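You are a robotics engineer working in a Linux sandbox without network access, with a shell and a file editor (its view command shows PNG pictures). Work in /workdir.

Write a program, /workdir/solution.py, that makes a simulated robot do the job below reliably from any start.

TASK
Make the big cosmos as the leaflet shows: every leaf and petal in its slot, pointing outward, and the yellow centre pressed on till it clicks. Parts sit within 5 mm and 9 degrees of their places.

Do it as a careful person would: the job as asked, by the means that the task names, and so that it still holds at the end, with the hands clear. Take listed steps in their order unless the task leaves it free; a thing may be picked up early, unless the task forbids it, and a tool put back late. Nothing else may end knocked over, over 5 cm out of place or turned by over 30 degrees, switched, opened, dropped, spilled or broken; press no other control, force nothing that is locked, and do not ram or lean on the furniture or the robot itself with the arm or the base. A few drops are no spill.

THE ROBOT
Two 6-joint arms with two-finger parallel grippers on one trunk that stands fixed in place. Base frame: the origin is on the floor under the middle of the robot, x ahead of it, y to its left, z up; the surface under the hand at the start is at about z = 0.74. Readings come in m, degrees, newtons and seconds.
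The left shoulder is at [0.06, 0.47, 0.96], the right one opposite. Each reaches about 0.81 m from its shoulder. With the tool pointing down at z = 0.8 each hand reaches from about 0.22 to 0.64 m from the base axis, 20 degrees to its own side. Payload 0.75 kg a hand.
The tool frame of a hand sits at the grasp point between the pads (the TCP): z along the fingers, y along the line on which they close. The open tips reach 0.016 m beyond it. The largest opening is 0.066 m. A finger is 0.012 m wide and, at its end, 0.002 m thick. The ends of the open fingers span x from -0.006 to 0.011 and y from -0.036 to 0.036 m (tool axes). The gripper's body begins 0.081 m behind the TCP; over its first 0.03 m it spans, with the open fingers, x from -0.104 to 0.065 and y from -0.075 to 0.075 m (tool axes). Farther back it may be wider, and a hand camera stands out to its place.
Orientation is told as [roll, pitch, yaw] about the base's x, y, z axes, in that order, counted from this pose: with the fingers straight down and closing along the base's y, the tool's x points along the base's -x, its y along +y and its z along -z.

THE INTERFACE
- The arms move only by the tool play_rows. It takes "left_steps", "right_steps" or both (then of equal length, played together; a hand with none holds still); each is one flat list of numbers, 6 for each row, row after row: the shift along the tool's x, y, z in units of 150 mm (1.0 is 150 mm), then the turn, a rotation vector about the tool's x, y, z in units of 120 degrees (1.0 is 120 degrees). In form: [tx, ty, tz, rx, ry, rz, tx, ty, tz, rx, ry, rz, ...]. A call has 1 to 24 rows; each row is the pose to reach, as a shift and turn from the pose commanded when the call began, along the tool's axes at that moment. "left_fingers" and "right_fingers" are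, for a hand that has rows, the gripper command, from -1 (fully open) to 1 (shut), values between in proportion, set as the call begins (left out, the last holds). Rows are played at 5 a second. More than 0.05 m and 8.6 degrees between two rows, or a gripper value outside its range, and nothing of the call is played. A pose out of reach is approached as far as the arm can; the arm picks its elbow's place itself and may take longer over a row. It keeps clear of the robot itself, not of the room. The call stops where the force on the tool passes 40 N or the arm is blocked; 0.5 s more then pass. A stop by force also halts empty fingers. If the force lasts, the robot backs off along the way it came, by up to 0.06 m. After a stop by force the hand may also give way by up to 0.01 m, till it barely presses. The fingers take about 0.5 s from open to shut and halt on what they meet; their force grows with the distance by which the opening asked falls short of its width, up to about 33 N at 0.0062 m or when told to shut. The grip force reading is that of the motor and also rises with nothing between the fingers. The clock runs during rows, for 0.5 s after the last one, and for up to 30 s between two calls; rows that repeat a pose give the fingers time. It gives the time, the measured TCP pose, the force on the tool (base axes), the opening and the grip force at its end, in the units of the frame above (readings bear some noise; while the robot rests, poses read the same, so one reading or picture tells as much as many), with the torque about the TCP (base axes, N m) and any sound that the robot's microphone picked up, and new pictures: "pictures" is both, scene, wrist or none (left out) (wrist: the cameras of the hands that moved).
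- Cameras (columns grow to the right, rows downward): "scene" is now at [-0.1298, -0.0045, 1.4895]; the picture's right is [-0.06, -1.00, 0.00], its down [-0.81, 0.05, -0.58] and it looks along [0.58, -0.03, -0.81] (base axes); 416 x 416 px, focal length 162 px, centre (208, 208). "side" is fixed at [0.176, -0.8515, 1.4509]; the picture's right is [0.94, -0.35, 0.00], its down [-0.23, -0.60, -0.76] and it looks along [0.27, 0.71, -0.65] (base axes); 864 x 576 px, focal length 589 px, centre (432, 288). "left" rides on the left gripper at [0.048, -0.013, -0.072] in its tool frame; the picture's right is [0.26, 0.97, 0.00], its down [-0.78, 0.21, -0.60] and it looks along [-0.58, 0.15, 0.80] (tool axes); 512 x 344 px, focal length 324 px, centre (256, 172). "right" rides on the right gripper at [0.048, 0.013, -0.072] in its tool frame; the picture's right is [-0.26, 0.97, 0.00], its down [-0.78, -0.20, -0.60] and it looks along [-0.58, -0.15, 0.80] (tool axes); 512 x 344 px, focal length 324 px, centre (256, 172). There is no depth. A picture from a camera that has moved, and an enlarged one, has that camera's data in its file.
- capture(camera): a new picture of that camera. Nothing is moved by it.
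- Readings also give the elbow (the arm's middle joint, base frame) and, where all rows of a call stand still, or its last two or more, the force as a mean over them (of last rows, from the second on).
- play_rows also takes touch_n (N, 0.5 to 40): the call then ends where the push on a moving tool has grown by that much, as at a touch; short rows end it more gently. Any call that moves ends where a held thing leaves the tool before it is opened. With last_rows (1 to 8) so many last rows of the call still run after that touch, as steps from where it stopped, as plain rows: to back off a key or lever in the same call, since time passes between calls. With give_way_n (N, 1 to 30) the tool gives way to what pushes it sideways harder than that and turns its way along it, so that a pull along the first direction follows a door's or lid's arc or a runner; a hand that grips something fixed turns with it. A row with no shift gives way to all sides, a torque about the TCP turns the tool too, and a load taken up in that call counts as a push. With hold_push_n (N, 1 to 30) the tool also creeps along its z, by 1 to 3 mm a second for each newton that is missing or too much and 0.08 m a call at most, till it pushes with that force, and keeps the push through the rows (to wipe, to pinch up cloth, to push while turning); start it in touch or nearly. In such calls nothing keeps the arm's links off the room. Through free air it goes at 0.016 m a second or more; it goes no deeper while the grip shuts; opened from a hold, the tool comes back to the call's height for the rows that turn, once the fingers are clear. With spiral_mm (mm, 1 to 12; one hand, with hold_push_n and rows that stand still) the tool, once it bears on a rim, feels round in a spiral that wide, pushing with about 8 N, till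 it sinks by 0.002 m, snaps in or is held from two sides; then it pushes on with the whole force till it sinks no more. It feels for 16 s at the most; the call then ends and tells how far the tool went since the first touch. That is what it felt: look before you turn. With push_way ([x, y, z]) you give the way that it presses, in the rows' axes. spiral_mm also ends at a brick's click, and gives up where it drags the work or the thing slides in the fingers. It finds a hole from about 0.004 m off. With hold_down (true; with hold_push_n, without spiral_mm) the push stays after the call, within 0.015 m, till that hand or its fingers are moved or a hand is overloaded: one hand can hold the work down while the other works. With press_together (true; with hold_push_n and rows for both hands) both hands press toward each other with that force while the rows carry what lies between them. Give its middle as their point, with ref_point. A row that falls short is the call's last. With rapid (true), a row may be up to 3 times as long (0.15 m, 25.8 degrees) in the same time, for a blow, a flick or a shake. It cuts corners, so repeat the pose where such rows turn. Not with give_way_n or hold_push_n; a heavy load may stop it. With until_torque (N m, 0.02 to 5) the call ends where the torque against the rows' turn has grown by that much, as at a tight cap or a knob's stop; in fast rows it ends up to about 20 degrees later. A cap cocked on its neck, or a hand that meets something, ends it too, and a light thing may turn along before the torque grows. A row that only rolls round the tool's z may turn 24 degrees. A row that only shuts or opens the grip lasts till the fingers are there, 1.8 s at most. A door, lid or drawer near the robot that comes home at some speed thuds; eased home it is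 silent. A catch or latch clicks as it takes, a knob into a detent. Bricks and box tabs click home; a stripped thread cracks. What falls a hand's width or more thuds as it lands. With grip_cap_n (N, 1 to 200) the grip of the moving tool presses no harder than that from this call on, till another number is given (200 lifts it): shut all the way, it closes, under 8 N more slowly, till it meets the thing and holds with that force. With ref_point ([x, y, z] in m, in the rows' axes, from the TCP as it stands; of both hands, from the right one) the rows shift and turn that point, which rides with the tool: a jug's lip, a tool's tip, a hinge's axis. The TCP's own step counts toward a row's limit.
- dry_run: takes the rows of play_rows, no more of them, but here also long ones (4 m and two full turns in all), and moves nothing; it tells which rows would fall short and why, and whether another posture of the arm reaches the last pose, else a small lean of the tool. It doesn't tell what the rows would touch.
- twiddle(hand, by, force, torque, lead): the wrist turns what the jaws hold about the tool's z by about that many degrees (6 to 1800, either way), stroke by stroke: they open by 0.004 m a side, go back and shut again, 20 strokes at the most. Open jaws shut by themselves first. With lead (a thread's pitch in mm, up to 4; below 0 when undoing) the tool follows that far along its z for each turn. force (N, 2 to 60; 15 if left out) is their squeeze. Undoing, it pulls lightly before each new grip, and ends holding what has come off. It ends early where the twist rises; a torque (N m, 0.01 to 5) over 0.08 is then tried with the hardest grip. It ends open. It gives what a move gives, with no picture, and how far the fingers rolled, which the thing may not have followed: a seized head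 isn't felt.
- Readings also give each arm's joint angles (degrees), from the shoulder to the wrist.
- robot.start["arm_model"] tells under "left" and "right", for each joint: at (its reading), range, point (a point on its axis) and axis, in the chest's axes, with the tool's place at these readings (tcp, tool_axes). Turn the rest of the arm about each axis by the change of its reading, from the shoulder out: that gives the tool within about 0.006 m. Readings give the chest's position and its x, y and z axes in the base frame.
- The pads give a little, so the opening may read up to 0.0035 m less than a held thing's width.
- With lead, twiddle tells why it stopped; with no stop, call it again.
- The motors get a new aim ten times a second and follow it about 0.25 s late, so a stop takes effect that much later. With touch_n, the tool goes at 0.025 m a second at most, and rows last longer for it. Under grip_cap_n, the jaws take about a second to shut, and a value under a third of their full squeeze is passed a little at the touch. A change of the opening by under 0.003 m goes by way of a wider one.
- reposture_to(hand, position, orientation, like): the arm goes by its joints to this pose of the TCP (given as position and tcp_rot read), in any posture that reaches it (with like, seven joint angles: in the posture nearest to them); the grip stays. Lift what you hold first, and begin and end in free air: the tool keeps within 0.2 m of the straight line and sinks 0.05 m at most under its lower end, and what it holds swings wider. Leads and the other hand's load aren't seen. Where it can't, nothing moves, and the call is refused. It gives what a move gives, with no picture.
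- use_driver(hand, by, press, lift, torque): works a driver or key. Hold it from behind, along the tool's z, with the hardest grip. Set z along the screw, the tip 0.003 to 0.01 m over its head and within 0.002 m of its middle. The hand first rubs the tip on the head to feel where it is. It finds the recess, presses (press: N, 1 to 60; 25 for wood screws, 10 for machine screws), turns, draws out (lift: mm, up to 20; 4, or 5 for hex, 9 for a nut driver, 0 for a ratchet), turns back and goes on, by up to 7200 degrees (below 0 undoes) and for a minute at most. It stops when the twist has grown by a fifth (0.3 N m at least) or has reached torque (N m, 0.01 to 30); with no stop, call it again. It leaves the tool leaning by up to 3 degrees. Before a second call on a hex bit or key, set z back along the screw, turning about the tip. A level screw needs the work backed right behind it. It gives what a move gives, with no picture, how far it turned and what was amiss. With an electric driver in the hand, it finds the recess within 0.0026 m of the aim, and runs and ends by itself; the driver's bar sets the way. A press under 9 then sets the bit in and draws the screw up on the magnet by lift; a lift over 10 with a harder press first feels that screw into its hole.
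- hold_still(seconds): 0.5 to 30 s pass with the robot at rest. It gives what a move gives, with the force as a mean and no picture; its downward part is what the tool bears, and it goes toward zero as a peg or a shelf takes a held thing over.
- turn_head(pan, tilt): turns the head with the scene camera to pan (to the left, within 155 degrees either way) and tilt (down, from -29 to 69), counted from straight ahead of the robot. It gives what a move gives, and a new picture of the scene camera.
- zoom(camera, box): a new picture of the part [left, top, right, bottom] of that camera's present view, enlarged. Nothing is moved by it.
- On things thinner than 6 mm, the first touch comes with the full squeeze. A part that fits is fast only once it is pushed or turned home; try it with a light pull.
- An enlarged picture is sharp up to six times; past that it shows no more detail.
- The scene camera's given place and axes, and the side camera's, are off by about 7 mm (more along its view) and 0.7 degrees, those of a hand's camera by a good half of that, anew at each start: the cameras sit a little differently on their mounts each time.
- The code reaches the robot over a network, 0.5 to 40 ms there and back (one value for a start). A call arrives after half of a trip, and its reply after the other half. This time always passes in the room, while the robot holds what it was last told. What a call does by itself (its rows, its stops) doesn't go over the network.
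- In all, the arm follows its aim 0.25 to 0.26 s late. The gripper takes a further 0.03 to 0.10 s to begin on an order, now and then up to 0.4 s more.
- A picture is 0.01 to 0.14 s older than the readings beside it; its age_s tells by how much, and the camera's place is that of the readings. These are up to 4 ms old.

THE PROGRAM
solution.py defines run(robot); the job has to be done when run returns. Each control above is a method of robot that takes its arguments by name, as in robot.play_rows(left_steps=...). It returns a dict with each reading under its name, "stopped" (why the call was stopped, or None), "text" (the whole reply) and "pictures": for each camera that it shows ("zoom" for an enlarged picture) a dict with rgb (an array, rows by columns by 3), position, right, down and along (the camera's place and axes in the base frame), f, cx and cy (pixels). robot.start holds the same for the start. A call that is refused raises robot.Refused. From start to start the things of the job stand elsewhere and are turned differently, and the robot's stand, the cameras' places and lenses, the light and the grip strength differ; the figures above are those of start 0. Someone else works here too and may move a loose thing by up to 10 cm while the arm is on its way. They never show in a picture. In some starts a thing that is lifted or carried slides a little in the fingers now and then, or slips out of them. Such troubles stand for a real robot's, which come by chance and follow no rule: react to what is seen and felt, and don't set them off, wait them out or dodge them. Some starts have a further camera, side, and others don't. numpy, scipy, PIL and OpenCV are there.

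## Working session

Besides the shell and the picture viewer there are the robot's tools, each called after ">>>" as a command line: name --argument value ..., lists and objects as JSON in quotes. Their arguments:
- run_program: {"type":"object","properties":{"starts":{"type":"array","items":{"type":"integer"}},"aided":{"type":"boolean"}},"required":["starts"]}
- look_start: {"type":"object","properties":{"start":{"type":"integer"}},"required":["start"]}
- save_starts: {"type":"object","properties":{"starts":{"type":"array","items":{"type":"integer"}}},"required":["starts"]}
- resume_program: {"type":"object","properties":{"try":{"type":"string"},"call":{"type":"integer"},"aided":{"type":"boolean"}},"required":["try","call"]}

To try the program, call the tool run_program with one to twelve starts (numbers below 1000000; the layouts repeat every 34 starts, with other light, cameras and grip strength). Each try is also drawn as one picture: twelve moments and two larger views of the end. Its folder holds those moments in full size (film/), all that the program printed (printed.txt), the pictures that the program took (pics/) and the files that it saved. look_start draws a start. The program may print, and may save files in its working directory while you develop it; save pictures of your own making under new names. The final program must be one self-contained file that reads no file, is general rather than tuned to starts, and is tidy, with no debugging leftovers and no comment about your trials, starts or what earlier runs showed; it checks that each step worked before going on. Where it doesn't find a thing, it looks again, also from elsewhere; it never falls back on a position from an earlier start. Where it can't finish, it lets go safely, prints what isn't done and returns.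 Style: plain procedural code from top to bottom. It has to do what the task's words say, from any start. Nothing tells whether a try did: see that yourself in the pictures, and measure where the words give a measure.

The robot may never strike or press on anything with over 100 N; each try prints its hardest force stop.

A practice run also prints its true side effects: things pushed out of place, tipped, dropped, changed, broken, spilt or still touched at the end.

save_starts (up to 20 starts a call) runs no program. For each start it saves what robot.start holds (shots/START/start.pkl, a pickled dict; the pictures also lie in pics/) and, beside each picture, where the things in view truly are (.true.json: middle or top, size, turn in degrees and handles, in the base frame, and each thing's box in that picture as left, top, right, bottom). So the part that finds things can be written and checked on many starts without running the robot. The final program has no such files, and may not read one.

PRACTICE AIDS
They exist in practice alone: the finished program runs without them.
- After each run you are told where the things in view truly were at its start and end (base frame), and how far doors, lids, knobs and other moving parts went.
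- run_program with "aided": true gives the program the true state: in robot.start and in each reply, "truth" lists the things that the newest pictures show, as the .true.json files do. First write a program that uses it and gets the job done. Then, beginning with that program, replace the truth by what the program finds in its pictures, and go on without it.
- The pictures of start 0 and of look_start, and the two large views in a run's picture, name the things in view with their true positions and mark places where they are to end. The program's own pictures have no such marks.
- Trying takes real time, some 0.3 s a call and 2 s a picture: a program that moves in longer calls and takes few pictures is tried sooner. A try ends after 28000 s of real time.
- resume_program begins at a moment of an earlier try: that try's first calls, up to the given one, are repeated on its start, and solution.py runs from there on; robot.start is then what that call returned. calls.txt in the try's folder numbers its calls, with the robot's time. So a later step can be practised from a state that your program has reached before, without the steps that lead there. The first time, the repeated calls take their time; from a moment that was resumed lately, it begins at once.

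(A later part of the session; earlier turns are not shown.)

```bash
cd /workdir; cat src/e_world.py src/f_plan.py
```

```text
# ---------------------------------------------------------------- a map of the table

CELL, CORNER = 4 * MM, np.array([0.1, -0.92])
CELLS = CORNER + CELL * np.moveaxis(np.mgrid[:220, :460], 0, -1)
BARE, RACK, OTHER, VOID = range(4)
BEAM_X, BEAM_H = 0.16, 0.18  # the robot's own beam that carries its arms


def at_cells(image, points):
    index = np.clip(np.rint((points[..., :2] - CORNER) / CELL).astype(int), 0, np.array(image.shape) - 1)
    return image[index[..., 0], index[..., 1]]


def piled(heights, pieces):
    """The map of heights with these convex pieces added."""
    layer = np.zeros_like(heights)
    for piece in sorted(pieces, key=lambda piece: piece[:, 2].max()):
        corners = np.rint((piece[:, 1::-1] - CORNER[::-1]) / CELL).astype("i4")
        cv2.fillConvexPoly(layer, cv2.convexHull(corners), float(piece[:, 2].max()))
    return np.maximum(heights, layer)


def label_cells(view, before):
    """What stands on each cell, the job's things aside. Hidden cells stay as before, or are like their neighbours."""
    def from_above(image, z, outside):
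        return sample(image.astype("f4"), project(view, np.dstack([CELLS, z + 0 * CELLS[..., 0]])), outside) > 0.5

    table = np.maximum(colour(view, "grey") * (1 - colour(view, "small")), colour(view, "cream"))
    labels = np.argmax([table, colour(view, "wood"), 0.4 + 0 * table], 0)
    nearest = ndimage.distance_transform_edt(view.clear < 0.5, (4, 1), return_distances=False, return_indices=True)
    labels = labels[tuple(nearest)]
    other = from_above(ndimage.uniform_filter((labels == OTHER).astype("f4"), 11) > 0.55, TABLE, 1)
    blobs = ndimage.label(ndimage.binary_dilation(other, iterations=2))[0]
    other |= ndimage.binary_closing(other & (blobs == blobs[-1, 0]) & (CELLS[..., 0] > 0.55), np.ones((25, 25)))
    cells = np.where(from_above(labels == RACK, TABLE, 0) & from_above(labels == RACK, TABLE + RACK_H, 0), RACK, BARE)
    cells[other] = OTHER
    begun = np.cumsum(from_above((labels == BARE) & (view.light > -0.6), TABLE, 0), 0) > 1
    cells[np.arange(len(cells))[:, None] < ndimage.median_filter(begun.argmax(0), 75) - 1] = VOID
    if before is not None:
        seen = from_above(view.clear, TABLE, 1) & from_above(view.clear, TABLE + RACK_H, 1)
        cells = np.where(seen, cells, before)
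    return cells


def heights_of(cells):
    """Racks have a known height. Other things may rise like a leaning sign, as high as their shadow allows."""
    row = np.arange(len(cells))[:, None]
    front = row - np.maximum.accumulate(np.where(cells == OTHER, 0, row))
    back = np.minimum.accumulate(np.where(cells == OTHER, 999, row)[::-1])[::-1] - row
    other = np.minimum(0.01 + CELL * np.minimum(1.9 * front, 1.2 * back), 0.22)
    beam = CELLS[..., 0] < BEAM_X
    return (TABLE + np.select([beam, cells == RACK, cells == OTHER], [BEAM_H, RACK_H, other])).astype("f4")


# ---------------------------------------------------------------- taking stock

def scene_view(job):
    """The work area from the head, stitched from four enlarged pictures."""
    if job.boxes is None:
        lens = make_view(job.robot.turn_head(pan=0, tilt=50)["pictures"]["scene"], 0)
        top, bottom = project(lens, np.array([[0.9, 0, TABLE], [0.24, 0, TABLE]]))[:, 1].astype(int).tolist()
        lefts = (int(lens.centre[0]) + (bottom - top) * np.arange(-2, 2)).tolist()
        job.boxes = [[left, top, left + bottom - top, bottom] for left in lefts]
    tiles = [job.robot.zoom(camera="scene", box=part)["pictures"]["zoom"] for part in job.boxes]
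    strips = [tile["rgb"].astype("f4") + 1 for tile in tiles]
    gains = np.cumprod([1] + [np.median(a[:, -2:] / b[:, :2]) for a, b in zip(strips, strips[1:])])
    rgb = np.hstack([strip * gain / gains[2] for strip, gain in zip(strips, gains)])
    return make_view({**tiles[0], "rgb": rgb}, tint_of(np.hstack(strips[1:3])[:, strips[0].shape[1] // 2:]))


def upright(stand):
    return shift(*stand[:2, 3], TABLE + STAND_H) @ turn("z", heading(stand))


def stand_pieces(stand, filled):
    return [carry(stand, piece) for piece in (STEM, DISC)] + seated_pieces(stand, filled)


def place_of(part):
    return carry(part.pose, MIDDLE[part.kind][None])[0]


def wanted(job, kind):
    """How many parts of this kind should still lie about."""
    return int((~job.filled[kind]).sum()) - sum(arm.kind == kind for arm in job.arms)


def take_stock(job, view):
    """Find the stand, the loose parts and all else in a view of the whole work area."""
    stand, score = find_stand(view, job.filled)
    if job.stand is not None:
        still, still_score = track_stand(view, job.stand, job.filled)
        stand, score = (still, still_score) if still_score > score - 0.05 else (stand, score)
    if score < 0.5:
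        raise Trouble("the stand is not in sight")
    stand = fit_stand([view], stand, job.filled, spread_of(4, 1.5), (2, 1.2, 0.8))[0]
    job.stand = upright(shift(*cast(view, project(view, stand[None, :3, 3]), TABLE + STAND_H)[0] - stand[:3, 3]) @ stand)
    view, parts = hide(view, stand_pieces(stand, job.filled), 3), []
    for kind in SLOTS:
        found = [Record(kind=kind, pose=T, score=score)
                 for T, score in find_parts(view, kind, wanted(job, kind) + 2, job.tumbled)]
        hidden = [part for part in job.parts
                  if part.kind == kind and in_sight(view, carry(part.pose, INSIDE[kind])).mean() < 0.6]
        parts += best_parts(job, kind, found + hidden)
    view = hide(view, [carry(stand, BASE)] + [piece for p in parts for piece in pieces_at(p.kind, p.pose)], 4)
    job.parts, job.cells = parts, label_cells(view, job.cells)
    job.fixed = heights_of(job.cells)
    for part in parts:
        part.pose = settled(job, part.kind, part.pose, view.T[:3, 3])


def settled(job, kind, T, eye):
    """The pose T slid along the line of sight till the part rests on the table or a rack, or stands in a slot."""
    ray = (T[:3, 3] - eye) / (T[2, 3] - eye[2])
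    in_slot = nudged(T, ray * (TABLE + RACK_H - DEPTH - T[2, 3]))
    if kind != "centre" and T[2, 2] > np.cos(12 * DEG) and at_cells(job.cells, in_slot[:3, 3]) == RACK:
        return in_slot
    poses = nudged(T, np.outer(np.arange(-40, 41) * MM, ray))
    points = carry(poses, BODY[kind])
    floor = TABLE + RACK_H * at_cells(ndimage.binary_erosion(job.cells == RACK, iterations=2), points)
    return poses[((points[..., 2] - floor).min(1) > 0).argmax()]


def best_parts(job, kind, candidates):
    """The likeliest of these, without doubles and without what a closer look has shown to be something else."""
    chosen = []
    for part in sorted(candidates, key=lambda part: -part.score):
        taken = [place_of(other) for other in chosen + job.ghosts if other.kind == kind]
        if part.score > 0.33 and all(norm(place - place_of(part)) > 0.022 for place in taken):
            chosen.append(part)
    return chosen[:max(wanted(job, kind), 0)]


# ---------------------------------------------------------------- ways to hold a part

def grip_pose(lean, x, z, flipped=0):
    """The tool with its fingertips at (x, 0, z) of a part, leaning toward the part's x. Degrees and mm."""
    return (shift(np.asarray(x) * MM, 0, np.asarray(z) * MM) @ turn("y", np.asarray(lean) * DEG)
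            @ turn("z", np.pi * np.asarray(flipped)) @ DOWN @ shift(*-PAD))


def grips_for(kind):
    """Tool poses in the part's frame, with the opening to come with and a cost for the less sure ones."""
    if kind == "centre":
        about, lean = grid(np.arange(0, 360, 30), (30, 15, 0, -15, -27, -35, -43, -52))
        poses = turn("z", about * DEG) @ grip_pose(lean, -4 * np.sin(lean * DEG), 4)
        return Record(poses=poses, opening=np.full(len(poses), 0.056), cost=abs(lean) / 300)
    lean, flipped = grid((14, 0, -14, -24, -34, -48, -62, -78, -95, -115, -140, -165, -190, -215, -235, -250), (0, 1))
    x = np.interp(lean, (-250, -180, -90, -60, -35, -12), (-3, 0, 3.5, 1, -1.5, -2.5))
    z = np.interp(lean, (-250, -180, -90, -35), (10, 16, 18, 20))
    poses = grip_pose(lean, x, z, flipped)
    opening, cost = np.where(lean > -10, 0.04, 0.026), 0.25 * (lean > -10) + 0.1 * (lean < -40) + 0.1 * flipped
    if kind == "leaf":
        poses = np.concatenate([poses, grip_pose((5, 12, 20), 33, 37, 1)])
        opening, cost = np.r_[opening, [0.056] * 3], np.r_[cost, [0] * 3]
    return Record(poses=poses, opening=opening, cost=cost)


GRIPS = {kind: grips_for(kind) for kind in SLOTS}
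LEAF_LOOK = 0.034  # a held leaf hides its slot unless it is this far out


def fit_to_insert(kind, G):
    """Whether a part can be put into its slot with the tool at G in the part's frame."""
    x, y, z = np.moveaxis((G @ shift(*PAD))[..., :3, 3], -1, 0) / MM
    lean = np.arctan2(-G[..., 0, 2], -G[..., 2, 2]) / DEG
    if kind == "centre":
        return (G[..., 2, 2] < -np.cos(36 * DEG)) & (z > -1) & (z < 10)
    if kind == "leaf":
        return (G[..., 1, 1] < -0.97) & (lean > -8) & (lean < 30) & (x > 22)
    return (G[..., 1, 1] > 0.97) & (lean > -43) & (lean < -5) & (z > DEPTH / MM + 1.5) & (z < 27) & (abs(x + 2) < 6)


# ---------------------------------------------------------------- what the arms can take

def ground_of(job, stand=None, filled=None, without=None):
    """Heights of all on the table, fine and widened; the stand counts only if its pose is given."""
    pieces = [piece for part in job.parts if part is not without for piece in pieces_at(part.kind, part.pose)]
    if stand is not None:
        pieces += [carry(stand, BASE)] + stand_pieces(stand, job.filled if filled is None else filled)
    fine = piled(job.fixed, pieces)
    return Record(fine=fine, wide=cv2.dilate(fine, cv2.getStructuringElement(cv2.MORPH_ELLIPSE, (7, 7))))


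def clearance(heights, points):
    return (points[..., 2] - at_cells(heights, points)).min(-1)


def strain(arm, ground, T, opening=0.026, reach=0.595):
    """How hard each of these tool poses is to take, from 0 up; infinite where it can't be."""
    shape, T = T.shape[:-2], T.reshape(-1, 4, 4)
    opening = np.broadcast_to(opening, shape).reshape(-1, 1, 1)
    length = norm(wrist_of(arm, T))
    cost = np.full(len(T), np.inf)
    ok = np.flatnonzero((length < reach) & (length > 0.27) & (T[:, 2, 2] < -0.3))
    ok = ok[reachable(arm, T[ok])]
    for ok in np.array_split(ok, len(ok) // 5000 + 1):
        tips = mirrored(FINGERTIP) + np.repeat([[0, 0.5, 0], [0, -0.5, 0]], len(FINGERTIP), 0) * opening[ok]
        room = np.minimum(clearance(ground.fine, carry(T[ok], tips)) + 8 * MM,
                          clearance(ground.wide, carry(T[ok], HAND)) - 3 * MM)
        cost[ok] = np.where(room > 0, 0.4 * np.clip(1 - room / 0.012, 0, 1) + 0.15 * (1 + T[ok, 2, 2])
                            + 0.3 * np.clip(1 - (reach - length[ok]) / 0.045, 0, 1) ** 2, np.inf)
    return cost.reshape(shape)


def insert_strain(arm, ground, kind, seats, grips):
    """The strain for each seat and each grip."""
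    cost = np.max([strain(arm, ground, seats[..., None, :, :] @ shift(out, 0, 0.012) @ grips, reach=0.588)
                   for out in ((0, LEAF_LOOK) if kind == "leaf" else (0,))], 0)
    free = clearance(ground.fine, carry(seats, BODY[kind])) > 3 * MM
    return np.where(fit_to_insert(kind, grips) & free[..., None], cost, np.inf)


def viewing_pose(job, arm, point, like, distance):
    """A tool pose, turned much like the given one, from which the hand's camera has a free view of the point."""
    about, lean, off = grid(np.arange(0, 360, 15), (-35, -20, -5, 10, 25), (20, 28, 38))
    poses = turn("z", about * DEG) @ turn("y", lean * DEG) @ DOWN
    rays = (poses @ turn("y", -off * DEG))[:, :3, 2]
    poses[:, :3, 3] = point - distance * rays - poses[:, :3, :3] @ arm.mount[:3, 3]
    ground = ground_of(job, job.stand)
    sight = clearance(ground.wide, point - rays[:, None] * np.linspace(0.07, distance, 15)[:, None])
    costs = (strain(arm, ground, raised(poses, -0.015), 0.066) + 1.5 * rays[:, 2] + 2 * (sight < 0)
             + 0.2 * norm(joints_for(arm, poses)[:, 3:] - joints_for(arm, like)[3:]) + abs(off - 28) / 100)
    if np.isfinite(costs.min()):
        return poses[costs.argmin()]
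    if distance > 0.5:
        raise Trouble("there is no place to look from")
    return viewing_pose(job, arm, point, like, distance + 0.05)


# ---------------------------------------------------------------- places to set a part down

def free_spots(job, kind, ground):
    """Poses in which a part can lie safely on the table or a rack, clear of all else."""
    x, y, yaw = grid(np.arange(0.3, 0.66, 0.025), np.arange(-0.5, 0.5, 0.025),
                     np.arange(0, 360, 360 if kind == "centre" else 30) * DEG)
    poses = shift(x, y) @ turn("z", yaw)
    level = np.select([ndimage.binary_erosion(job.cells == label, iterations=4) for label in (BARE, RACK)],
                      [TABLE, TABLE + RACK_H], np.nan)
    level[ndimage.binary_dilation(job.cells == VOID, iterations=10)] = np.nan
    span = 0.0 if kind == "centre" else norm(RIMS[kind][-1])
    near, far = (at_cells(level, (poses @ shift(along))[:, :3, 3]) for along in (0, span))
    ok = np.isfinite(near + far) & (far >= near)
    tilt = LYING[kind] - np.arcsin((far - near)[ok] / (span or 1))
    poses = shift(0, 0, near[ok] + HALF_X * np.sin(tilt)) @ poses[ok] @ turn("y", tilt)
    loose = np.where(ground.wide > cv2.dilate(job.fixed, np.ones((7, 7))) + MM, ground.wide, 0)
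    points = carry(poses, BODY[kind])
    return poses[(clearance(ground.fine, points) > -5 * MM) & (clearance(loose, points) > 0.2)]


def release_poses(kind, spots):
    """For each spot the poses to let a part go in, and their costs. It may tip over its blade's end to lie down."""
    if kind == "centre":
        return spots[:, None], np.zeros(1)
    more = np.array([0, 20 * DEG, 72 * DEG - LYING[kind], 82 * DEG - LYING[kind]])
    tip = shift(*RIMS[kind][-1])
    return spots[:, None] @ tip @ turn("y", more) @ inv(tip), np.array([0, 0.2, 0.5, 0.7])


def routes(job, kind, stand, filled, ground):
    """What it takes to get a part into the stand: for each arm and grip, and from each free spot.

    stand and filled tell how things will be by then, ground how they are now. Setting a part down costs 1.
    """
    grips, later = GRIPS[kind], ground_of(job, stand, filled)
    spots = free_spots(job, kind, later)
    spots = spots[~in_the_way(ndimage.minimum_filter(swept(job, stand), 7), carry(spots, BODY[kind]))]
    releases, risks = release_poses(kind, spots)
    seats = stand @ SEATS[kind][~job.filled[kind]]
    direct = np.array([insert_strain(arm, ground_of(job), kind, seats, grips.poses).min(0) for arm in job.arms])
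    if kind != phase_of(job):
        direct = np.minimum(direct, np.where(fit_to_insert(kind, grips.poses), 1.2, np.inf))
    take = np.array([strain(arm, later, spots[:, None] @ grips.poses, grips.opening) + grips.cost
                     for arm in job.arms])
    put = np.array([(strain(arm, ground, releases[:, :, None] @ grips.poses) + risks[:, None]).min(1)
                    for arm in job.arms])
    onward = direct
    for _ in range(2):
        value = (take + onward[:, None]).min((0, 2))
        aside = 1 + (put + value[:, None]).min(1, initial=np.inf)
        onward = np.minimum(direct, aside)
    return Record(direct=direct, aside=aside, spots=spots, value=value)


def choose_spot(job, arm, route):
    """Where to let go of the held part so that it is easiest to go on with."""
    releases, risks = release_poses(arm.kind, route.spots)
    G = inv(arm.held)
    if arm.kind == "centre":
        releases, risks = releases @ turn("z", np.arange(0, 360, 30) * DEG), 0
    costs = strain(arm, ground_of(job, job.stand), releases @ G) + risks + np.minimum(route.value, 9)[:, None]
    if not np.isfinite(costs).any():
        raise Trouble("there is no room to set the part down")
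    spot, way = np.unravel_index(costs.argmin(), costs.shape)
    return releases[spot, way], route.spots[spot]


def choose_seat(job, arm):
    """The slot for the held part: of those within easy reach the hardest, and none over a part still to be taken."""
    kind, G = arm.kind, inv(arm.held)
    index = np.flatnonzero(~job.filled[kind])
    spins = turn("z", np.arange(0, 360, 15 if kind == "centre" else 360) * DEG)
    seats = (job.stand @ SEATS[kind][index])[:, None] @ spins
    costs = insert_strain(arm, ground_of(job), kind, seats, G[None])[..., 0]
    if kind != "centre":
        grips = GRIPS[kind].poses[fit_to_insert(kind, GRIPS[kind].poses)]
        ways = sum(np.isfinite(insert_strain(other, ground_of(job), kind, seats, grips)).sum(-1) for other in job.arms)
        costs += 0.12 * ways + 0.3 * job.misses[kind][index, None]
        for part in job.parts:
            costs += 0.5 * (norm((seats @ shift(0.06))[..., :2, 3] - part.pose[:2, 3]) < 0.12)
    if not np.isfinite(costs).any():
        return None
    slot, spin = np.unravel_index(costs.argmin(), costs.shape)
    return index[slot], spins[spin]


# ---------------------------------------------------------------- which part next, and how

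def pick_options(job, part, ground):
    """Tool poses in the part's frame for each grip, square to it or askew, and each arm's cost for them."""
    grips = GRIPS[part.kind]
    if part.kind == "centre":
        yaw = roll = np.zeros(1)
    elif part.pose[2, 2] > np.cos(10 * DEG):
        yaw, roll = grid((0, -8, 8), (0,))
    else:
        yaw, roll = grid((0, -12, 12, -25, 25, -40, 40), (0, -10, 10, -20, 20, -32, 32))
    tips = (part.pose @ grips.poses @ shift(*PAD))[:, :3, 3]
    about = shift(*tips.T) @ turn("z", heading(part.pose))
    poses = (about @ (turn("z", yaw * DEG) @ turn("x", roll * DEG))[:, None] @ inv(about)) @ part.pose @ grips.poses
    opening = np.minimum(grips.opening + 0.3 * MM * (abs(yaw) + abs(roll))[:, None], 0.066)
    askew = (abs(yaw) + 1.5 * abs(roll))[:, None]
    cost = grips.cost + askew / 70 + np.where((grips.opening > 0.05) & (askew > 16), np.inf, 0)
    costs = np.array([strain(arm, ground, poses, opening) + cost for arm in job.arms])
    return inv(part.pose) @ poses, opening, costs


def choose_pick(job, parts, onward):
    """The best way to take one of these parts, where onward(kind) tells what each arm and grip costs thereafter."""
    picks = []
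    for part in parts:
        poses, opening, costs = pick_options(job, part, ground_of(job, job.stand, without=part))
        costs = costs + onward(part.kind)[:, None] + failures(job, part)[:, None] + 1 - part.score
        side, askew, grip = np.unravel_index(costs.argmin(), costs.shape)
        picks.append(Record(part=part, arm=job.arms[side], grip=grip, pose=poses[askew, grip],
                            opening=opening[askew, grip], cost=costs.min()))
    return min((pick for pick in picks if np.isfinite(pick.cost)), key=lambda pick: pick.cost, default=None)


def failures(job, part):
    """A cost for each arm and grip that has already failed on this part."""
    costs = np.zeros((2, len(GRIPS[part.kind].cost)))
    for pick in job.failed:
        if pick.part.kind == part.kind and norm(place_of(pick.part) - place_of(part)) < 0.03:
            costs += 0.3
            costs[int(pick.arm.side < 0), pick.grip] += 0.5
    return costs


def phase_of(job):
    return next((kind for kind in SLOTS if not job.filled[kind].all()), None)


def with_crown(job):
    """The slots that will be filled while the present kind of part is being taken."""
    return {kind: filled | (kind == "large" == phase_of(job)) for kind, filled in job.filled.items()}


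def hemmed_in(job, part, stand):
    """Whether a part can't be taken with ease once the stand is there and has its large petals."""
    if phase_of(job) == "leaf" or norm(part.pose[:2, 3] - stand[:2, 3]) > 0.3:
        return False
    now, later = (pick_options(job, part, ground)[2].min() for ground in
                  (ground_of(job, without=part), ground_of(job, stand, with_crown(job), part)))
    return later > max(now + 0.3, 0.8)


# ---------------------------------------------------------------- where the stand is best worked on

def stand_points(filled):
    return np.vstack([rings((82, -121), count=24)] + [carry(SEATS[kind][filled[kind]], BODY[kind][8::2]).reshape(-1, 3)
                                                      for kind in ("leaf", "large")]) - [0, 0, 3 * MM]


def slide_path(start, goals, count=12):
    """The stand's poses along a straight way to each of these goals."""
    yaw = (heading(goals) - heading(start) + np.pi) % (2 * np.pi) - np.pi
    along = np.linspace(0, 1, count + 1)[1:]
    way = (goals - start)[..., None, :2, 3] * along[:, None]
    return shift(way[..., 0], way[..., 1]) @ start @ turn("z", yaw[..., None] * along)


def swept(job, goal):
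    """For each cell, how high a thing may be there if the stand is to slide to the goal."""
    ceiling = np.full_like(job.fixed, 9)
    if goal is not job.stand:
        path = slide_path(job.stand, goal, 20)
        leaves = (path[:, None] @ SEATS["leaf"][job.filled["leaf"]]).reshape(-1, 4, 4)
        ceiling[piled(0 * job.fixed, carry(leaves, BODY["leaf"])) > 0] = TABLE + 0.04
        ceiling[piled(0 * job.fixed, carry(path, rings((84, 0)))) > 0] = 0
    return ceiling


def in_the_way(ceiling, points):
    return (points[..., 2] > at_cells(ceiling, points)).any(-1)


def stand_grips(job, goal):
    """The best arm and tool pose, in the stand's frame, for sliding it by its boss to the goal."""
    about, lean = grid(np.arange(0, 360, 10), (30, 15, 0, -12, -25, -35, -45, -55))
    grips = turn("z", about * DEG) @ grip_pose(lean, -4 * np.sin(lean * DEG), 5)
    alone = piled(np.zeros_like(job.fixed), seated_pieces(job.stand, job.filled))
    fits = clearance(alone, carry(job.stand @ grips, np.vstack([HAND, mirrored(FINGERTIP + [0, 0.013, 0])]))) > 0
    poses = np.concatenate([job.stand[None], slide_path(job.stand, goal)])[:, None] @ grips
    ground = ground_of(job)
    costs = np.array([np.where(fits & (abs(np.diff(joints_for(arm, poses), axis=0)) < 1).all((0, 2)),
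                               strain(arm, ground, poses).max(0), np.inf) for arm in job.arms])
    side, grip = np.unravel_index(costs.argmin(), costs.shape)
    return (job.arms[side], grips[grip]) if np.isfinite(costs.min()) else None


def goal_costs(job, goals, stuck):
    """For each place of the stand, about how many extra moves the rest of the job would take from there."""
    now, ground = phase_of(job), ground_of(job)
    points = carry(slide_path(job.stand, goals), stand_points(job.filled))
    brink = at_cells(ndimage.distance_transform_edt(job.cells != VOID) * CELL, goals[:, :3, 3])
    costs = 1.5 * np.clip(1 - brink / 0.17, 0, 1)
    for part, is_stuck in zip(job.parts, stuck):
        shape = cv2.dilate(piled(0 * job.fixed, pieces_at(part.kind, part.pose)), np.ones((3, 3)))
        blocks = (clearance(shape, points).min(1) < 0) & (norm(goals - job.stand).sum(-1) > 0)
        distance = norm(goals[:, :2, 3] - part.pose[:2, 3])
        if is_stuck:
            costs += 8 * blocks + (6 if part.kind == now else 2) * np.clip((0.24 - distance) / 0.1, 0, 1)
        else:
            costs += blocks | (distance < (0.11 if now == "leaf" or part.kind == "large" else 0.18))
    for kind in SLOTS:
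        if not job.filled[kind].all():
            cost = phase_cost(job, kind, goals, ground)
            costs += cost if kind == now else 0.5 * np.minimum(cost, 1.5)
    return costs


def choose_goal(job, must_move):
    """Where to slide the stand for the parts now due; None if it may as well stay."""
    stuck = [np.isinf(pick_options(job, part, ground_of(job, job.stand, without=part))[2].min()) for part in job.parts]
    goals, costs = job.stand[None], goal_costs(job, job.stand[None], stuck) + 9 * must_move
    around = nudged(job.stand, [-0.09, 0, 0])
    for count, spread in ((3000, spread_of((170, 150, 0), (0, 0, 180))), (400, spread_of((20, 20, 0), (0, 0, 25)))):
        tries = nudged(around, RANDOM.uniform(-spread, spread, (count, 6)))
        room = clearance(np.where(job.cells == VOID, TABLE + 0.01, job.fixed - 5 * MM),
                         carry(slide_path(job.stand, tries), stand_points(job.filled)))
        tries = tries[room[:, 1:].min(1) > 0]
        effort = 0.7 + 2 * norm((tries - job.stand)[:, :2, 3]) + 0.1 * norm((tries - job.stand)[:, :2, 0])
        goals, costs = np.concatenate([goals, tries]), np.r_[costs, effort + goal_costs(job, tries, stuck)]
        best = next(k for k in costs.argsort() if k == 0 or stand_grips(job, goals[k]))
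        around = goals[best]
    return goals[best] if best else None


def phase_cost(job, kind, goals, ground):
    """For each place of the stand, about how many extra moves the parts of this kind would take."""
    grips = GRIPS[kind].poses[fit_to_insert(kind, GRIPS[kind].poses)][::5 if kind == "centre" else 1]
    seats = goals[:, None] @ SEATS[kind][~job.filled[kind]]
    costs = np.array([insert_strain(arm, ground, kind, seats, grips) for arm in job.arms])
    parts = [part for part in job.parts if part.kind == kind]
    near = np.array([[norm(part.pose[:2, 3] - arm.shoulder[:2]) < 0.64 for arm in job.arms] for part in parts])
    near = near.reshape(-1, 2)
    only, slots = (near & ~near[:, ::-1]).sum(0), (costs.min(-1) < 0.3).sum(-1)
    return (np.maximum(only[:, None] - slots, 0).sum(0) + np.minimum(costs.min((0, 3)), 2.5).sum(-1)
            + 0.3 * np.minimum(costs.min(0), 0.6).mean(-1).sum(-1))


# ---------------------------------------------------------------- the next step

def route_for(job, kind):
    stand = job.stand if job.goal is None else job.goal
    return routes(job, kind, stand, with_crown(job), ground_of(job, job.stand))


def next_pick(job):
    """The part to take next: first those in the way, then those that are due. None if the stand is to be moved."""
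    def onward(kind):
        if kind not in known:
            route = route_for(job, kind)
            due = kind == phase_of(job) and job.goal is None
            known[kind] = np.minimum(route.direct, route.aside) if due else route.aside
        return known[kind]

    known, kind = {}, phase_of(job)
    if job.goal is None and job.placed_for != kind:
        job.goal = choose_goal(job, False)
        job.placed_for = kind if job.goal is None else None
    stand = job.stand if job.goal is None else job.goal
    ceiling = swept(job, stand)
    blocking = [part for part in job.parts if in_the_way(ceiling, carry(part.pose, BODY[part.kind]))]
    pick = choose_pick(job, blocking + [part for part in job.parts if hemmed_in(job, part, stand)], onward)
    if pick is None and blocking:
        job.goal = None
        raise Trouble("a part blocks the stand's way")
    if pick is None and job.goal is None:
        pick = choose_pick(job, [part for part in job.parts if part.kind == kind], onward)
        if pick is None:
            job.goal = choose_goal(job, True)
            raise Trouble(f"no {kind} part can be taken as things stand")
    return pick
```

```bash
cd /workdir; cat src/g_act.py src/h_run.py
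```

```text
# ---------------------------------------------------------------- looking with a hand's camera

OPEN = 0.066
GAIN = 0.5


def use(job, arm):
    """Get the other arm out of this one's way."""
    for other in job.arms:
        if other is not arm:
            park(other)


def height_near(job, point):
    """How high the hand must pass within its own length of the point."""
    return ground_of(job, job.stand).fine[(norm(CELLS - point[:2]) < 0.2) & (CELLS[..., 0] > BEAM_X)].max() + 0.03


def see_part(job, arm, part):
    """Find a part anew near where it is thought to be. Gives its pose as this arm reckons."""
    view = look(arm)
    view = hide(view, stand_pieces(nudged(job.stand, arm.offset), job.filled), 4)
    place = place_of(part) + arm.offset
    found = find_parts(view, part.kind, 2, job.tumbled, place, 0.04)
    found = [(T, score - 6 * norm(carry(T, MIDDLE[part.kind][None])[0, :2] - place[:2])) for T, score in found
             if score > 0.45]
    if not found:
        job.ghosts += [part] * (part.score < 0.6)
        raise Trouble(f"the {part.kind} part is not where it was seen")
    return max(found, key=lambda t: t[1])[0]


def follow_part(arm, kind, T, mm, degrees):
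    """The pose of a part that is near the pose T."""
    view, pivot = look(arm), shift(*MIDDLE[kind])
    near = polish(lambda poses: part_score(view, kind, poses @ inv(pivot)), T @ pivot, spread_of(mm, degrees / 2), 8, 250)
    T, met = max((fit_part([view], kind, start, spread_of(mm, degrees), (4, 3, 2, 1.2, 0.8, 0.6), T[2, 2] < 0.985)
                  for start in (T, near[0] @ inv(pivot))), key=lambda t: t[1])
    if met < 0.45:
        raise Trouble(f"the {kind} part was lost from sight")
    return T


def see_held(arm, view, loosely=False, with_tab=True):
    """Mend the pose of the held part from a view. Gives the share of its edges that were met."""
    def score(steps):
        return part_score(view, kind, pad @ steps @ inv(pad) @ T)

    def fit(start, freedom, reaches):
        found, met = fit_part([view], kind, start, freedom * play_room, reaches, with_tab)
        return found, met, met - 0.01 * norm(gap(T @ HEAD, found @ HEAD) / spread_of(1, 2))

    kind, T, pad = arm.kind, view.tool @ arm.held, view.tool @ shift(*PAD) @ shift(0, 0, -0.005)
    play_room = spread_of(1, 2) if kind in ("leaf", "centre") else spread_of((1, 0.3, 1), (0.6, 2, 0.6))
    fits = [fit(T, 1, (2, 1.2, 0.8, 0.5, 0.4))]
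    if loosely or fits[0][1] < 0.75:
        swung = turn("y", np.arange(-40, 41, 4) * DEG)
        near = [polish(score, start, 2.5 * play_room, 8, 250)[0] for start in (swung[10], swung[score(swung).argmax()])]
        fits += [fit(pad @ start @ inv(pad) @ T, 2.5, (4, 3, 2, 1.2, 0.8, 0.5, 0.4)) for start in (*near, *swung[8:13:2])]
    T, met, _ = max(fits, key=lambda t: t[2])
    arm.held = inv(view.tool) @ T
    return met


def see_stand(job, arm, views, loosely=False):
    """Mend the stand's pose as this arm reckons it. Any lean that it shows tells what the wrist's joints are off."""
    tool, fresh, stand = views[0].tool, arm.stand is None, stand_for(job, arm)
    if arm.kind:
        views = [hide(view, pieces_at(arm.kind, tool @ arm.held), int(view.f / 130)) for view in views]
    if loosely:
        stand, score = track_stand(views[0], stand, job.filled)
        stand, met = fit_stand(views, stand, job.filled, spread_of(5, 3), (3, 2, 1.2, 0.8, 0.5))
        if score < 0.5 or met < 0.6 or norm(gap(job.stand, stand) / spread_of(35, 12)) > 1:
            raise Trouble("the stand is not where it was seen")
    else:
        stand, met = fit_stand(views, stand, job.filled, spread_of(2, 0.4), (3, 2, 1.2, 0.8, 0.5))
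    q = joints_for(arm, told(arm))
    axes = np.array([gap(tool_for(arm, q), tool_for(arm, q + step))[3:] / 1e-4 for step in 1e-4 * np.eye(6)[3:]])
    error = gap(stand, job.stand)[3:] * [0, 0, fresh * (0.5 if arm.tuned else 1)] + np.cross(stand[:3, 2], UP)
    change = np.linalg.solve(axes @ axes.T + 0.02 * np.eye(3), axes @ error)
    arm.twist = np.clip(arm.twist + np.r_[0, 0, 0, change], -7 * DEG, 7 * DEG)
    arm.stand = reading(arm) @ inv(tool) @ stand
    if not arm.tuned:
        arm.tuned, arm.offset = True, gap(job.stand, arm.stand)[:3]
    return met


def stand_for(job, arm):
    return nudged(job.stand, arm.offset) if arm.stand is None else arm.stand


def visit_stand(job, arm, like):
    """Have a look at the stand with an empty hand."""
    travel(arm, nudged(viewing_pose(job, arm, job.stand[:3, 3], like, 0.18), arm.offset), opening=OPEN)
    see_stand(job, arm, [look(arm)], loosely=True)


# ---------------------------------------------------------------- taking and setting down

def close_in(arm, T):
    """Bring the tool the last millimetres to T, as near as it gets."""
    glide(arm, drawn_back(T, 0.005), GAIN)
    for _ in range(3):
        if (missing := glide(arm, T, GAIN)) < 1.5 * MM:
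            break
    if missing > 4 * MM:
        raise Trouble(f"something is in the {arm.name} hand's way")


def squared(kind, held):
    """How a part lies in the hand once the pads have centred it and turned it square."""
    if kind != "centre":
        across = held[:3, 1] * np.sign(held[1, 1])
        held = nudged(shift(*PAD), np.r_[0, 0, 0, np.cross(across, [0, 1, 0])]) @ shift(*-PAD) @ held
    return nudged(held, [0, -carry(held, MIDDLE[kind][None] * [0, 0, 0.5])[0, 1], 0])


def take(job, pick):
    """Look at a part and pick it up, unless it turns out to lie otherwise than the grip was chosen for."""
    arm, part, kind = pick.arm, pick.part, pick.part.kind
    use(job, arm)
    if not arm.tuned:
        visit_stand(job, arm, reading(arm))
    job.failed.append(pick)
    view_from = viewing_pose(job, arm, place_of(part), part.pose @ pick.pose, 0.2)
    travel(arm, nudged(view_from, arm.offset), opening=OPEN)
    T = see_part(job, arm, part)
    if kind == "centre":
        T = shift(*T[:3, 3]) @ shift(*-part.pose[:3, 3]) @ part.pose
    if norm(gap(part.pose, T)[3:]) > 14 * DEG and part.score < 1.1:
        seen = Record(kind=kind, pose=T)
        part.pose, part.score = nudged(T, place_of(part) - place_of(seen)), 1.1
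        job.failed.pop()
        return
    travel(arm, drawn_back(T @ pick.pose, 0.035), height_near(job, place_of(part)))
    T = follow_part(arm, kind, T, 6, 3)
    glide(arm, drawn_back(T @ pick.pose, 0.016), GAIN, opening=max(pick.opening, 0.04))
    T = follow_part(arm, kind, T, 3, 2)
    arm.offset += 0.5 * (np.clip(place_of(Record(kind=kind, pose=T)) - place_of(part), -0.025, 0.025) - arm.offset)
    glide(arm, drawn_back(T @ pick.pose, 0.01), GAIN, opening=pick.opening)
    close_in(arm, T @ pick.pose)
    held = squared(kind, inv(reading(arm)) @ T)
    if grip(arm, 0) < 0.004:
        raise Trouble(f"the fingers missed the {kind} part")
    arm.kind, arm.held = kind, held
    job.parts = [other for other in job.parts if other is not part]
    glide(arm, raised(reading(arm), 0.045), stride=0.012)
    if see_held(arm, look(arm), loosely=True) < 0.4 or opening_of(arm) < 0.004:
        raise Trouble(f"the {kind} part is not in the hand as it should be")
    job.failed.pop()


def let_go(arm, opening, distance):
    kind, arm.kind = arm.kind, None
    grip(arm, opening)
    glide(arm, drawn_back(reading(arm), distance), stride=0.02)
    return kind


def set_down(job, arm):
    """Lay the held part on a free spot."""
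    release, spot = choose_spot(job, arm, route_for(job, arm.kind))
    T = nudged(release, arm.offset) @ inv(arm.held)
    travel(arm, raised(T, 0.025))
    glide(arm, raised(T, 0.008), GAIN)
    glide(arm, T, stride=0.005)
    tipped = norm(gap(release, spot)[3:]) > 25 * DEG and arm.kind != "centre"
    kind = let_go(arm, OPEN if tipped else min(opening_of(arm) + 0.02, OPEN), 0.045)
    job.parts.append(Record(kind=kind, pose=spot, score=0.9))
    job.stale |= tipped


def slide_stand(job):
    """Take the stand by its boss, ease its weight and slide it to the goal."""
    goal, job.goal, job.stale = job.goal, None, True
    choice = stand_grips(job, goal)
    if choice is None:
        raise Trouble("the stand can't be slid there")
    arm, G = choice
    use(job, arm)
    visit_stand(job, arm, job.stand @ G)
    travel(arm, drawn_back(arm.stand @ G, 0.04), TABLE + STAND_H + 0.05, opening=0.028)
    see_stand(job, arm, [look(arm)], loosely=True)
    glide(arm, drawn_back(arm.stand @ G, 0.018), GAIN)
    close_in(arm, arm.stand @ G)
    if abs(grip(arm, 0) - 2 * BOSS_R) > 0.003:
        raise Trouble("the fingers missed the stand's boss")
    path = nudged(slide_path(job.stand, goal, 24), gap(job.stand, arm.stand)) @ G
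    for other in job.arms:
        other.stand = None
    glide(arm, raised(path[0], 0.013), stride=0.005)
    drive(arm, joints_for(arm, np.array([within_reach(arm, raised(T, 0.013)) for T in path])))
    glide(arm, path[-1], stride=0.004)
    relax(arm)
    job.stand, job.placed_for = goal, phase_of(job)
    let_go(arm, 0.028, 0.04)


# ---------------------------------------------------------------- putting a part into its slot

FIRST_LOOK = {"leaf": (LEAF_LOOK, 0, 0.125), "large": (-0.055, 0, 0.05), "small": (-0.035, 0, 0.05), "centre": (0, 0, 0.06)}
NUDGES = np.array([(0, 0), (0, 0), (1.5, 0), (-1.5, 0), (0, 1.5), (0, -1.5)]) * MM


def holding(arm, slot, x, y, z):
    """The tool pose that holds the part square to the slot, at that place from its mouth."""
    return arm.stand @ slot @ shift(x, y, z) @ inv(arm.held)


def tab_at(arm, slot):
    return (inv(arm.stand @ slot) @ reading(arm) @ arm.held)[:3, 3]


def see_both(job, arm, loosely=False, zoom_on=None):
    """Look at the held part and the stand; closely too, if a point is given."""
    views = [look(arm)] + ([] if zoom_on is None else [look(arm, zoom_on, 0.03)])
    if see_held(arm, views[-1 if arm.kind != "leaf" else 0]) < 0.4 or opening_of(arm) < 0.004:
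        raise Trouble(f"the {arm.kind} part has left the hand")
    see_stand(job, arm, views, loosely)


def see_from_both_sides(job, arm, slot, height):
    """Find a slot that the held part hides from above. Errors of the two looks cancel."""
    across, stands = (inv(slot) @ inv(arm.stand) @ holding(arm, slot, 0, 0, 0))[:2, 1], []
    for side in (1, -1):
        glide(arm, holding(arm, slot, *(0.036 * side * across + [0.012 * (arm.kind == "leaf"), 0]), height), GAIN)
        see_both(job, arm)
        stands.append(arm.stand)
    arm.stand = nudged(stands[0], gap(*stands) / 2)


def push_in(arm, slot, nudge):
    """Lower the tab into the slot till it bears on something. Tells whether it went home."""
    held = arm.held
    sink_onto(arm, held[:3, 3], (arm.stand @ slot @ shift(*nudge))[:3, 3], 0.005)
    for depth, least in ((None, -0.009), (0.008, 0.002), (0.013, 0.006), (DEPTH + 0.006, DEPTH - 0.004)):
        if depth:
            glide(arm, holding(arm, slot, *nudge, -depth), stride=0.003)
        if arm.kind == "leaf" and depth != 0.013 or depth == DEPTH + 0.006:
            see_held(arm, look(arm), with_tab=False)
        swung = norm(gap(held, arm.held)[3:])
        if -tab_at(arm, slot)[2] < least or swung > (14 if depth else 4) * DEG:
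            return False
    return True


def insert(job, arm, index, spin):
    """Put the held part into its slot, let go, and see that it sits."""
    kind, slot = arm.kind, SLOTS[arm.kind][index] @ spin
    job.misses[kind][index] += 1
    travel(arm, stand_for(job, arm) @ slot @ shift(*FIRST_LOOK[kind]) @ inv(arm.held))
    see_both(job, arm, loosely=True)
    if not fit_to_insert(kind, inv(arm.held)):
        return
    if kind == "centre":
        return press_on(job, arm, slot)
    if kind != "leaf":
        glide(arm, holding(arm, slot, 0, 0, 0.042), GAIN)
    for nudge in NUDGES:
        if kind == "leaf":
            glide(arm, holding(arm, slot, LEAF_LOOK, 0, 0.012), GAIN)
            see_both(job, arm, zoom_on=(arm.stand @ slot)[:3, 3])
        glide(arm, holding(arm, slot, 0, 0, 0.018), GAIN)
        glide(arm, holding(arm, slot, 0, 0, 0.009), GAIN)
        see_both(job, arm, zoom_on=None if kind == "leaf" else (arm.stand @ slot)[:3, 3] + [0, 0, 0.012])
        for _ in range(3):
            if norm(tab_at(arm, slot) - [0, 0, 0.009]) > 0.005:
                glide(arm, holding(arm, slot, 0, 0, 0.009), GAIN)
        if push_in(arm, slot, nudge):
            break
        glide(arm, raised(reading(arm), 0.014 - tab_at(arm, slot)[2]), stride=0.008)
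        if not fit_to_insert(kind, inv(arm.held)):
            return
    else:
        glide(arm, holding(arm, slot, 0, 0, 0.04))
        return set_down(job, arm)
    relax(arm)
    let_go(arm, opening_of(arm) + 0.009, 0.04)
    job.filled[kind][index] = True
    error = seat_error(job, arm, kind, index)
    if norm(error[:3]) > 0.0045 or norm(error[3:]) > 8.5 * DEG:
        raise Trouble(f"the {kind} part does not sit well")


def seat_error(job, arm, kind, index):
    """How far a part that was let go is from its place."""
    grip(arm, OPEN)
    view = look(arm)
    see_stand(job, arm, [view])
    seat = inv(reading(arm)) @ arm.stand @ SEATS[kind][index]
    T, met = fit_part([view], kind, view.tool @ seat, spread_of(3, 5), (4, 3, 2, 1.2, 0.8, 0.6), False)
    return gap(np.eye(4), inv(view.tool @ seat) @ T) + (met < 0.35)


def press_on(job, arm, slot):
    """Set the centre on its peg and press till it clicks."""
    glide(arm, holding(arm, slot, 0, 0, 0.03), GAIN)
    see_from_both_sides(job, arm, slot, 0.02)
    for height in (0.016, 0.008, 0.003):
        glide(arm, holding(arm, slot, 0, 0, height), GAIN)
    down = reading(arm)[:3, :3].T @ -UP
    arm.reply = arm.robot.play_rows(**{arm.name + "_steps": [0.0] * 60}, hold_push_n=25, spiral_mm=5,
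                                    push_way=down.tolist())
    say(arm.reply["text"][-700:], tab_at(arm, slot) / MM)
    find_aim(arm)
    let_go(arm, opening_of(arm) + 0.01, 0.04)
    job.filled["centre"][0] = True


# ---------------------------------------------------------------- the job

def survey(job):
    for arm in job.arms:
        park(arm)
    before = job.stand
    take_stock(job, scene_view(job))
    job.stale = False
    if before is None or norm(gap(before, job.stand) * [1, 1, 1, 0.1, 0.1, 0.1]) > 0.025:
        job.placed_for = job.goal = None
        for arm in job.arms:
            arm.stand = None


def recover(job):
    """After any trouble: drop what is not truly held, get the hands up, and look at everything anew."""
    job.stale = True
    for arm in job.arms:
        if arm.kind and opening_of(arm) < 0.004:
            arm.kind, job.tumbled = None, True
        if not arm.parked:
            if not arm.kind:
                grip(arm, min(opening_of(arm) + 0.015, OPEN))
            glide(arm, drawn_back(reading(arm), 0.03))


def step(job):
    arm = next((arm for arm in job.arms if arm.kind), None)
    if arm:
        seat = choose_seat(job, arm) if arm.kind == phase_of(job) and job.goal is None else None
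        return insert(job, arm, *seat) if seat else set_down(job, arm)
    pick = next_pick(job)
    return take(job, pick) if pick else slide_stand(job)


def run(robot):
    job = Record(robot=robot, arms=[make_arm(robot, name) for name in ("left", "right")], boxes=None, cells=None,
                 stand=None, goal=None, placed_for=None, parts=[], ghosts=[], failed=[], stale=True, tumbled=False,
                 filled={kind: np.zeros(len(slots), bool) for kind, slots in SLOTS.items()},
                 misses={kind: np.zeros(len(slots)) for kind, slots in SLOTS.items()})
    troubles = 0
    for _ in range(160):
        try:
            if job.stale:
                survey(job)
            if phase_of(job) is None or troubles > 8:
                break
            step(job)
        except Trouble as trouble:
            print(trouble)
            troubles += 1
            if troubles > 8:
                break
            recover(job)
    for arm in job.arms:
        park(arm)
```

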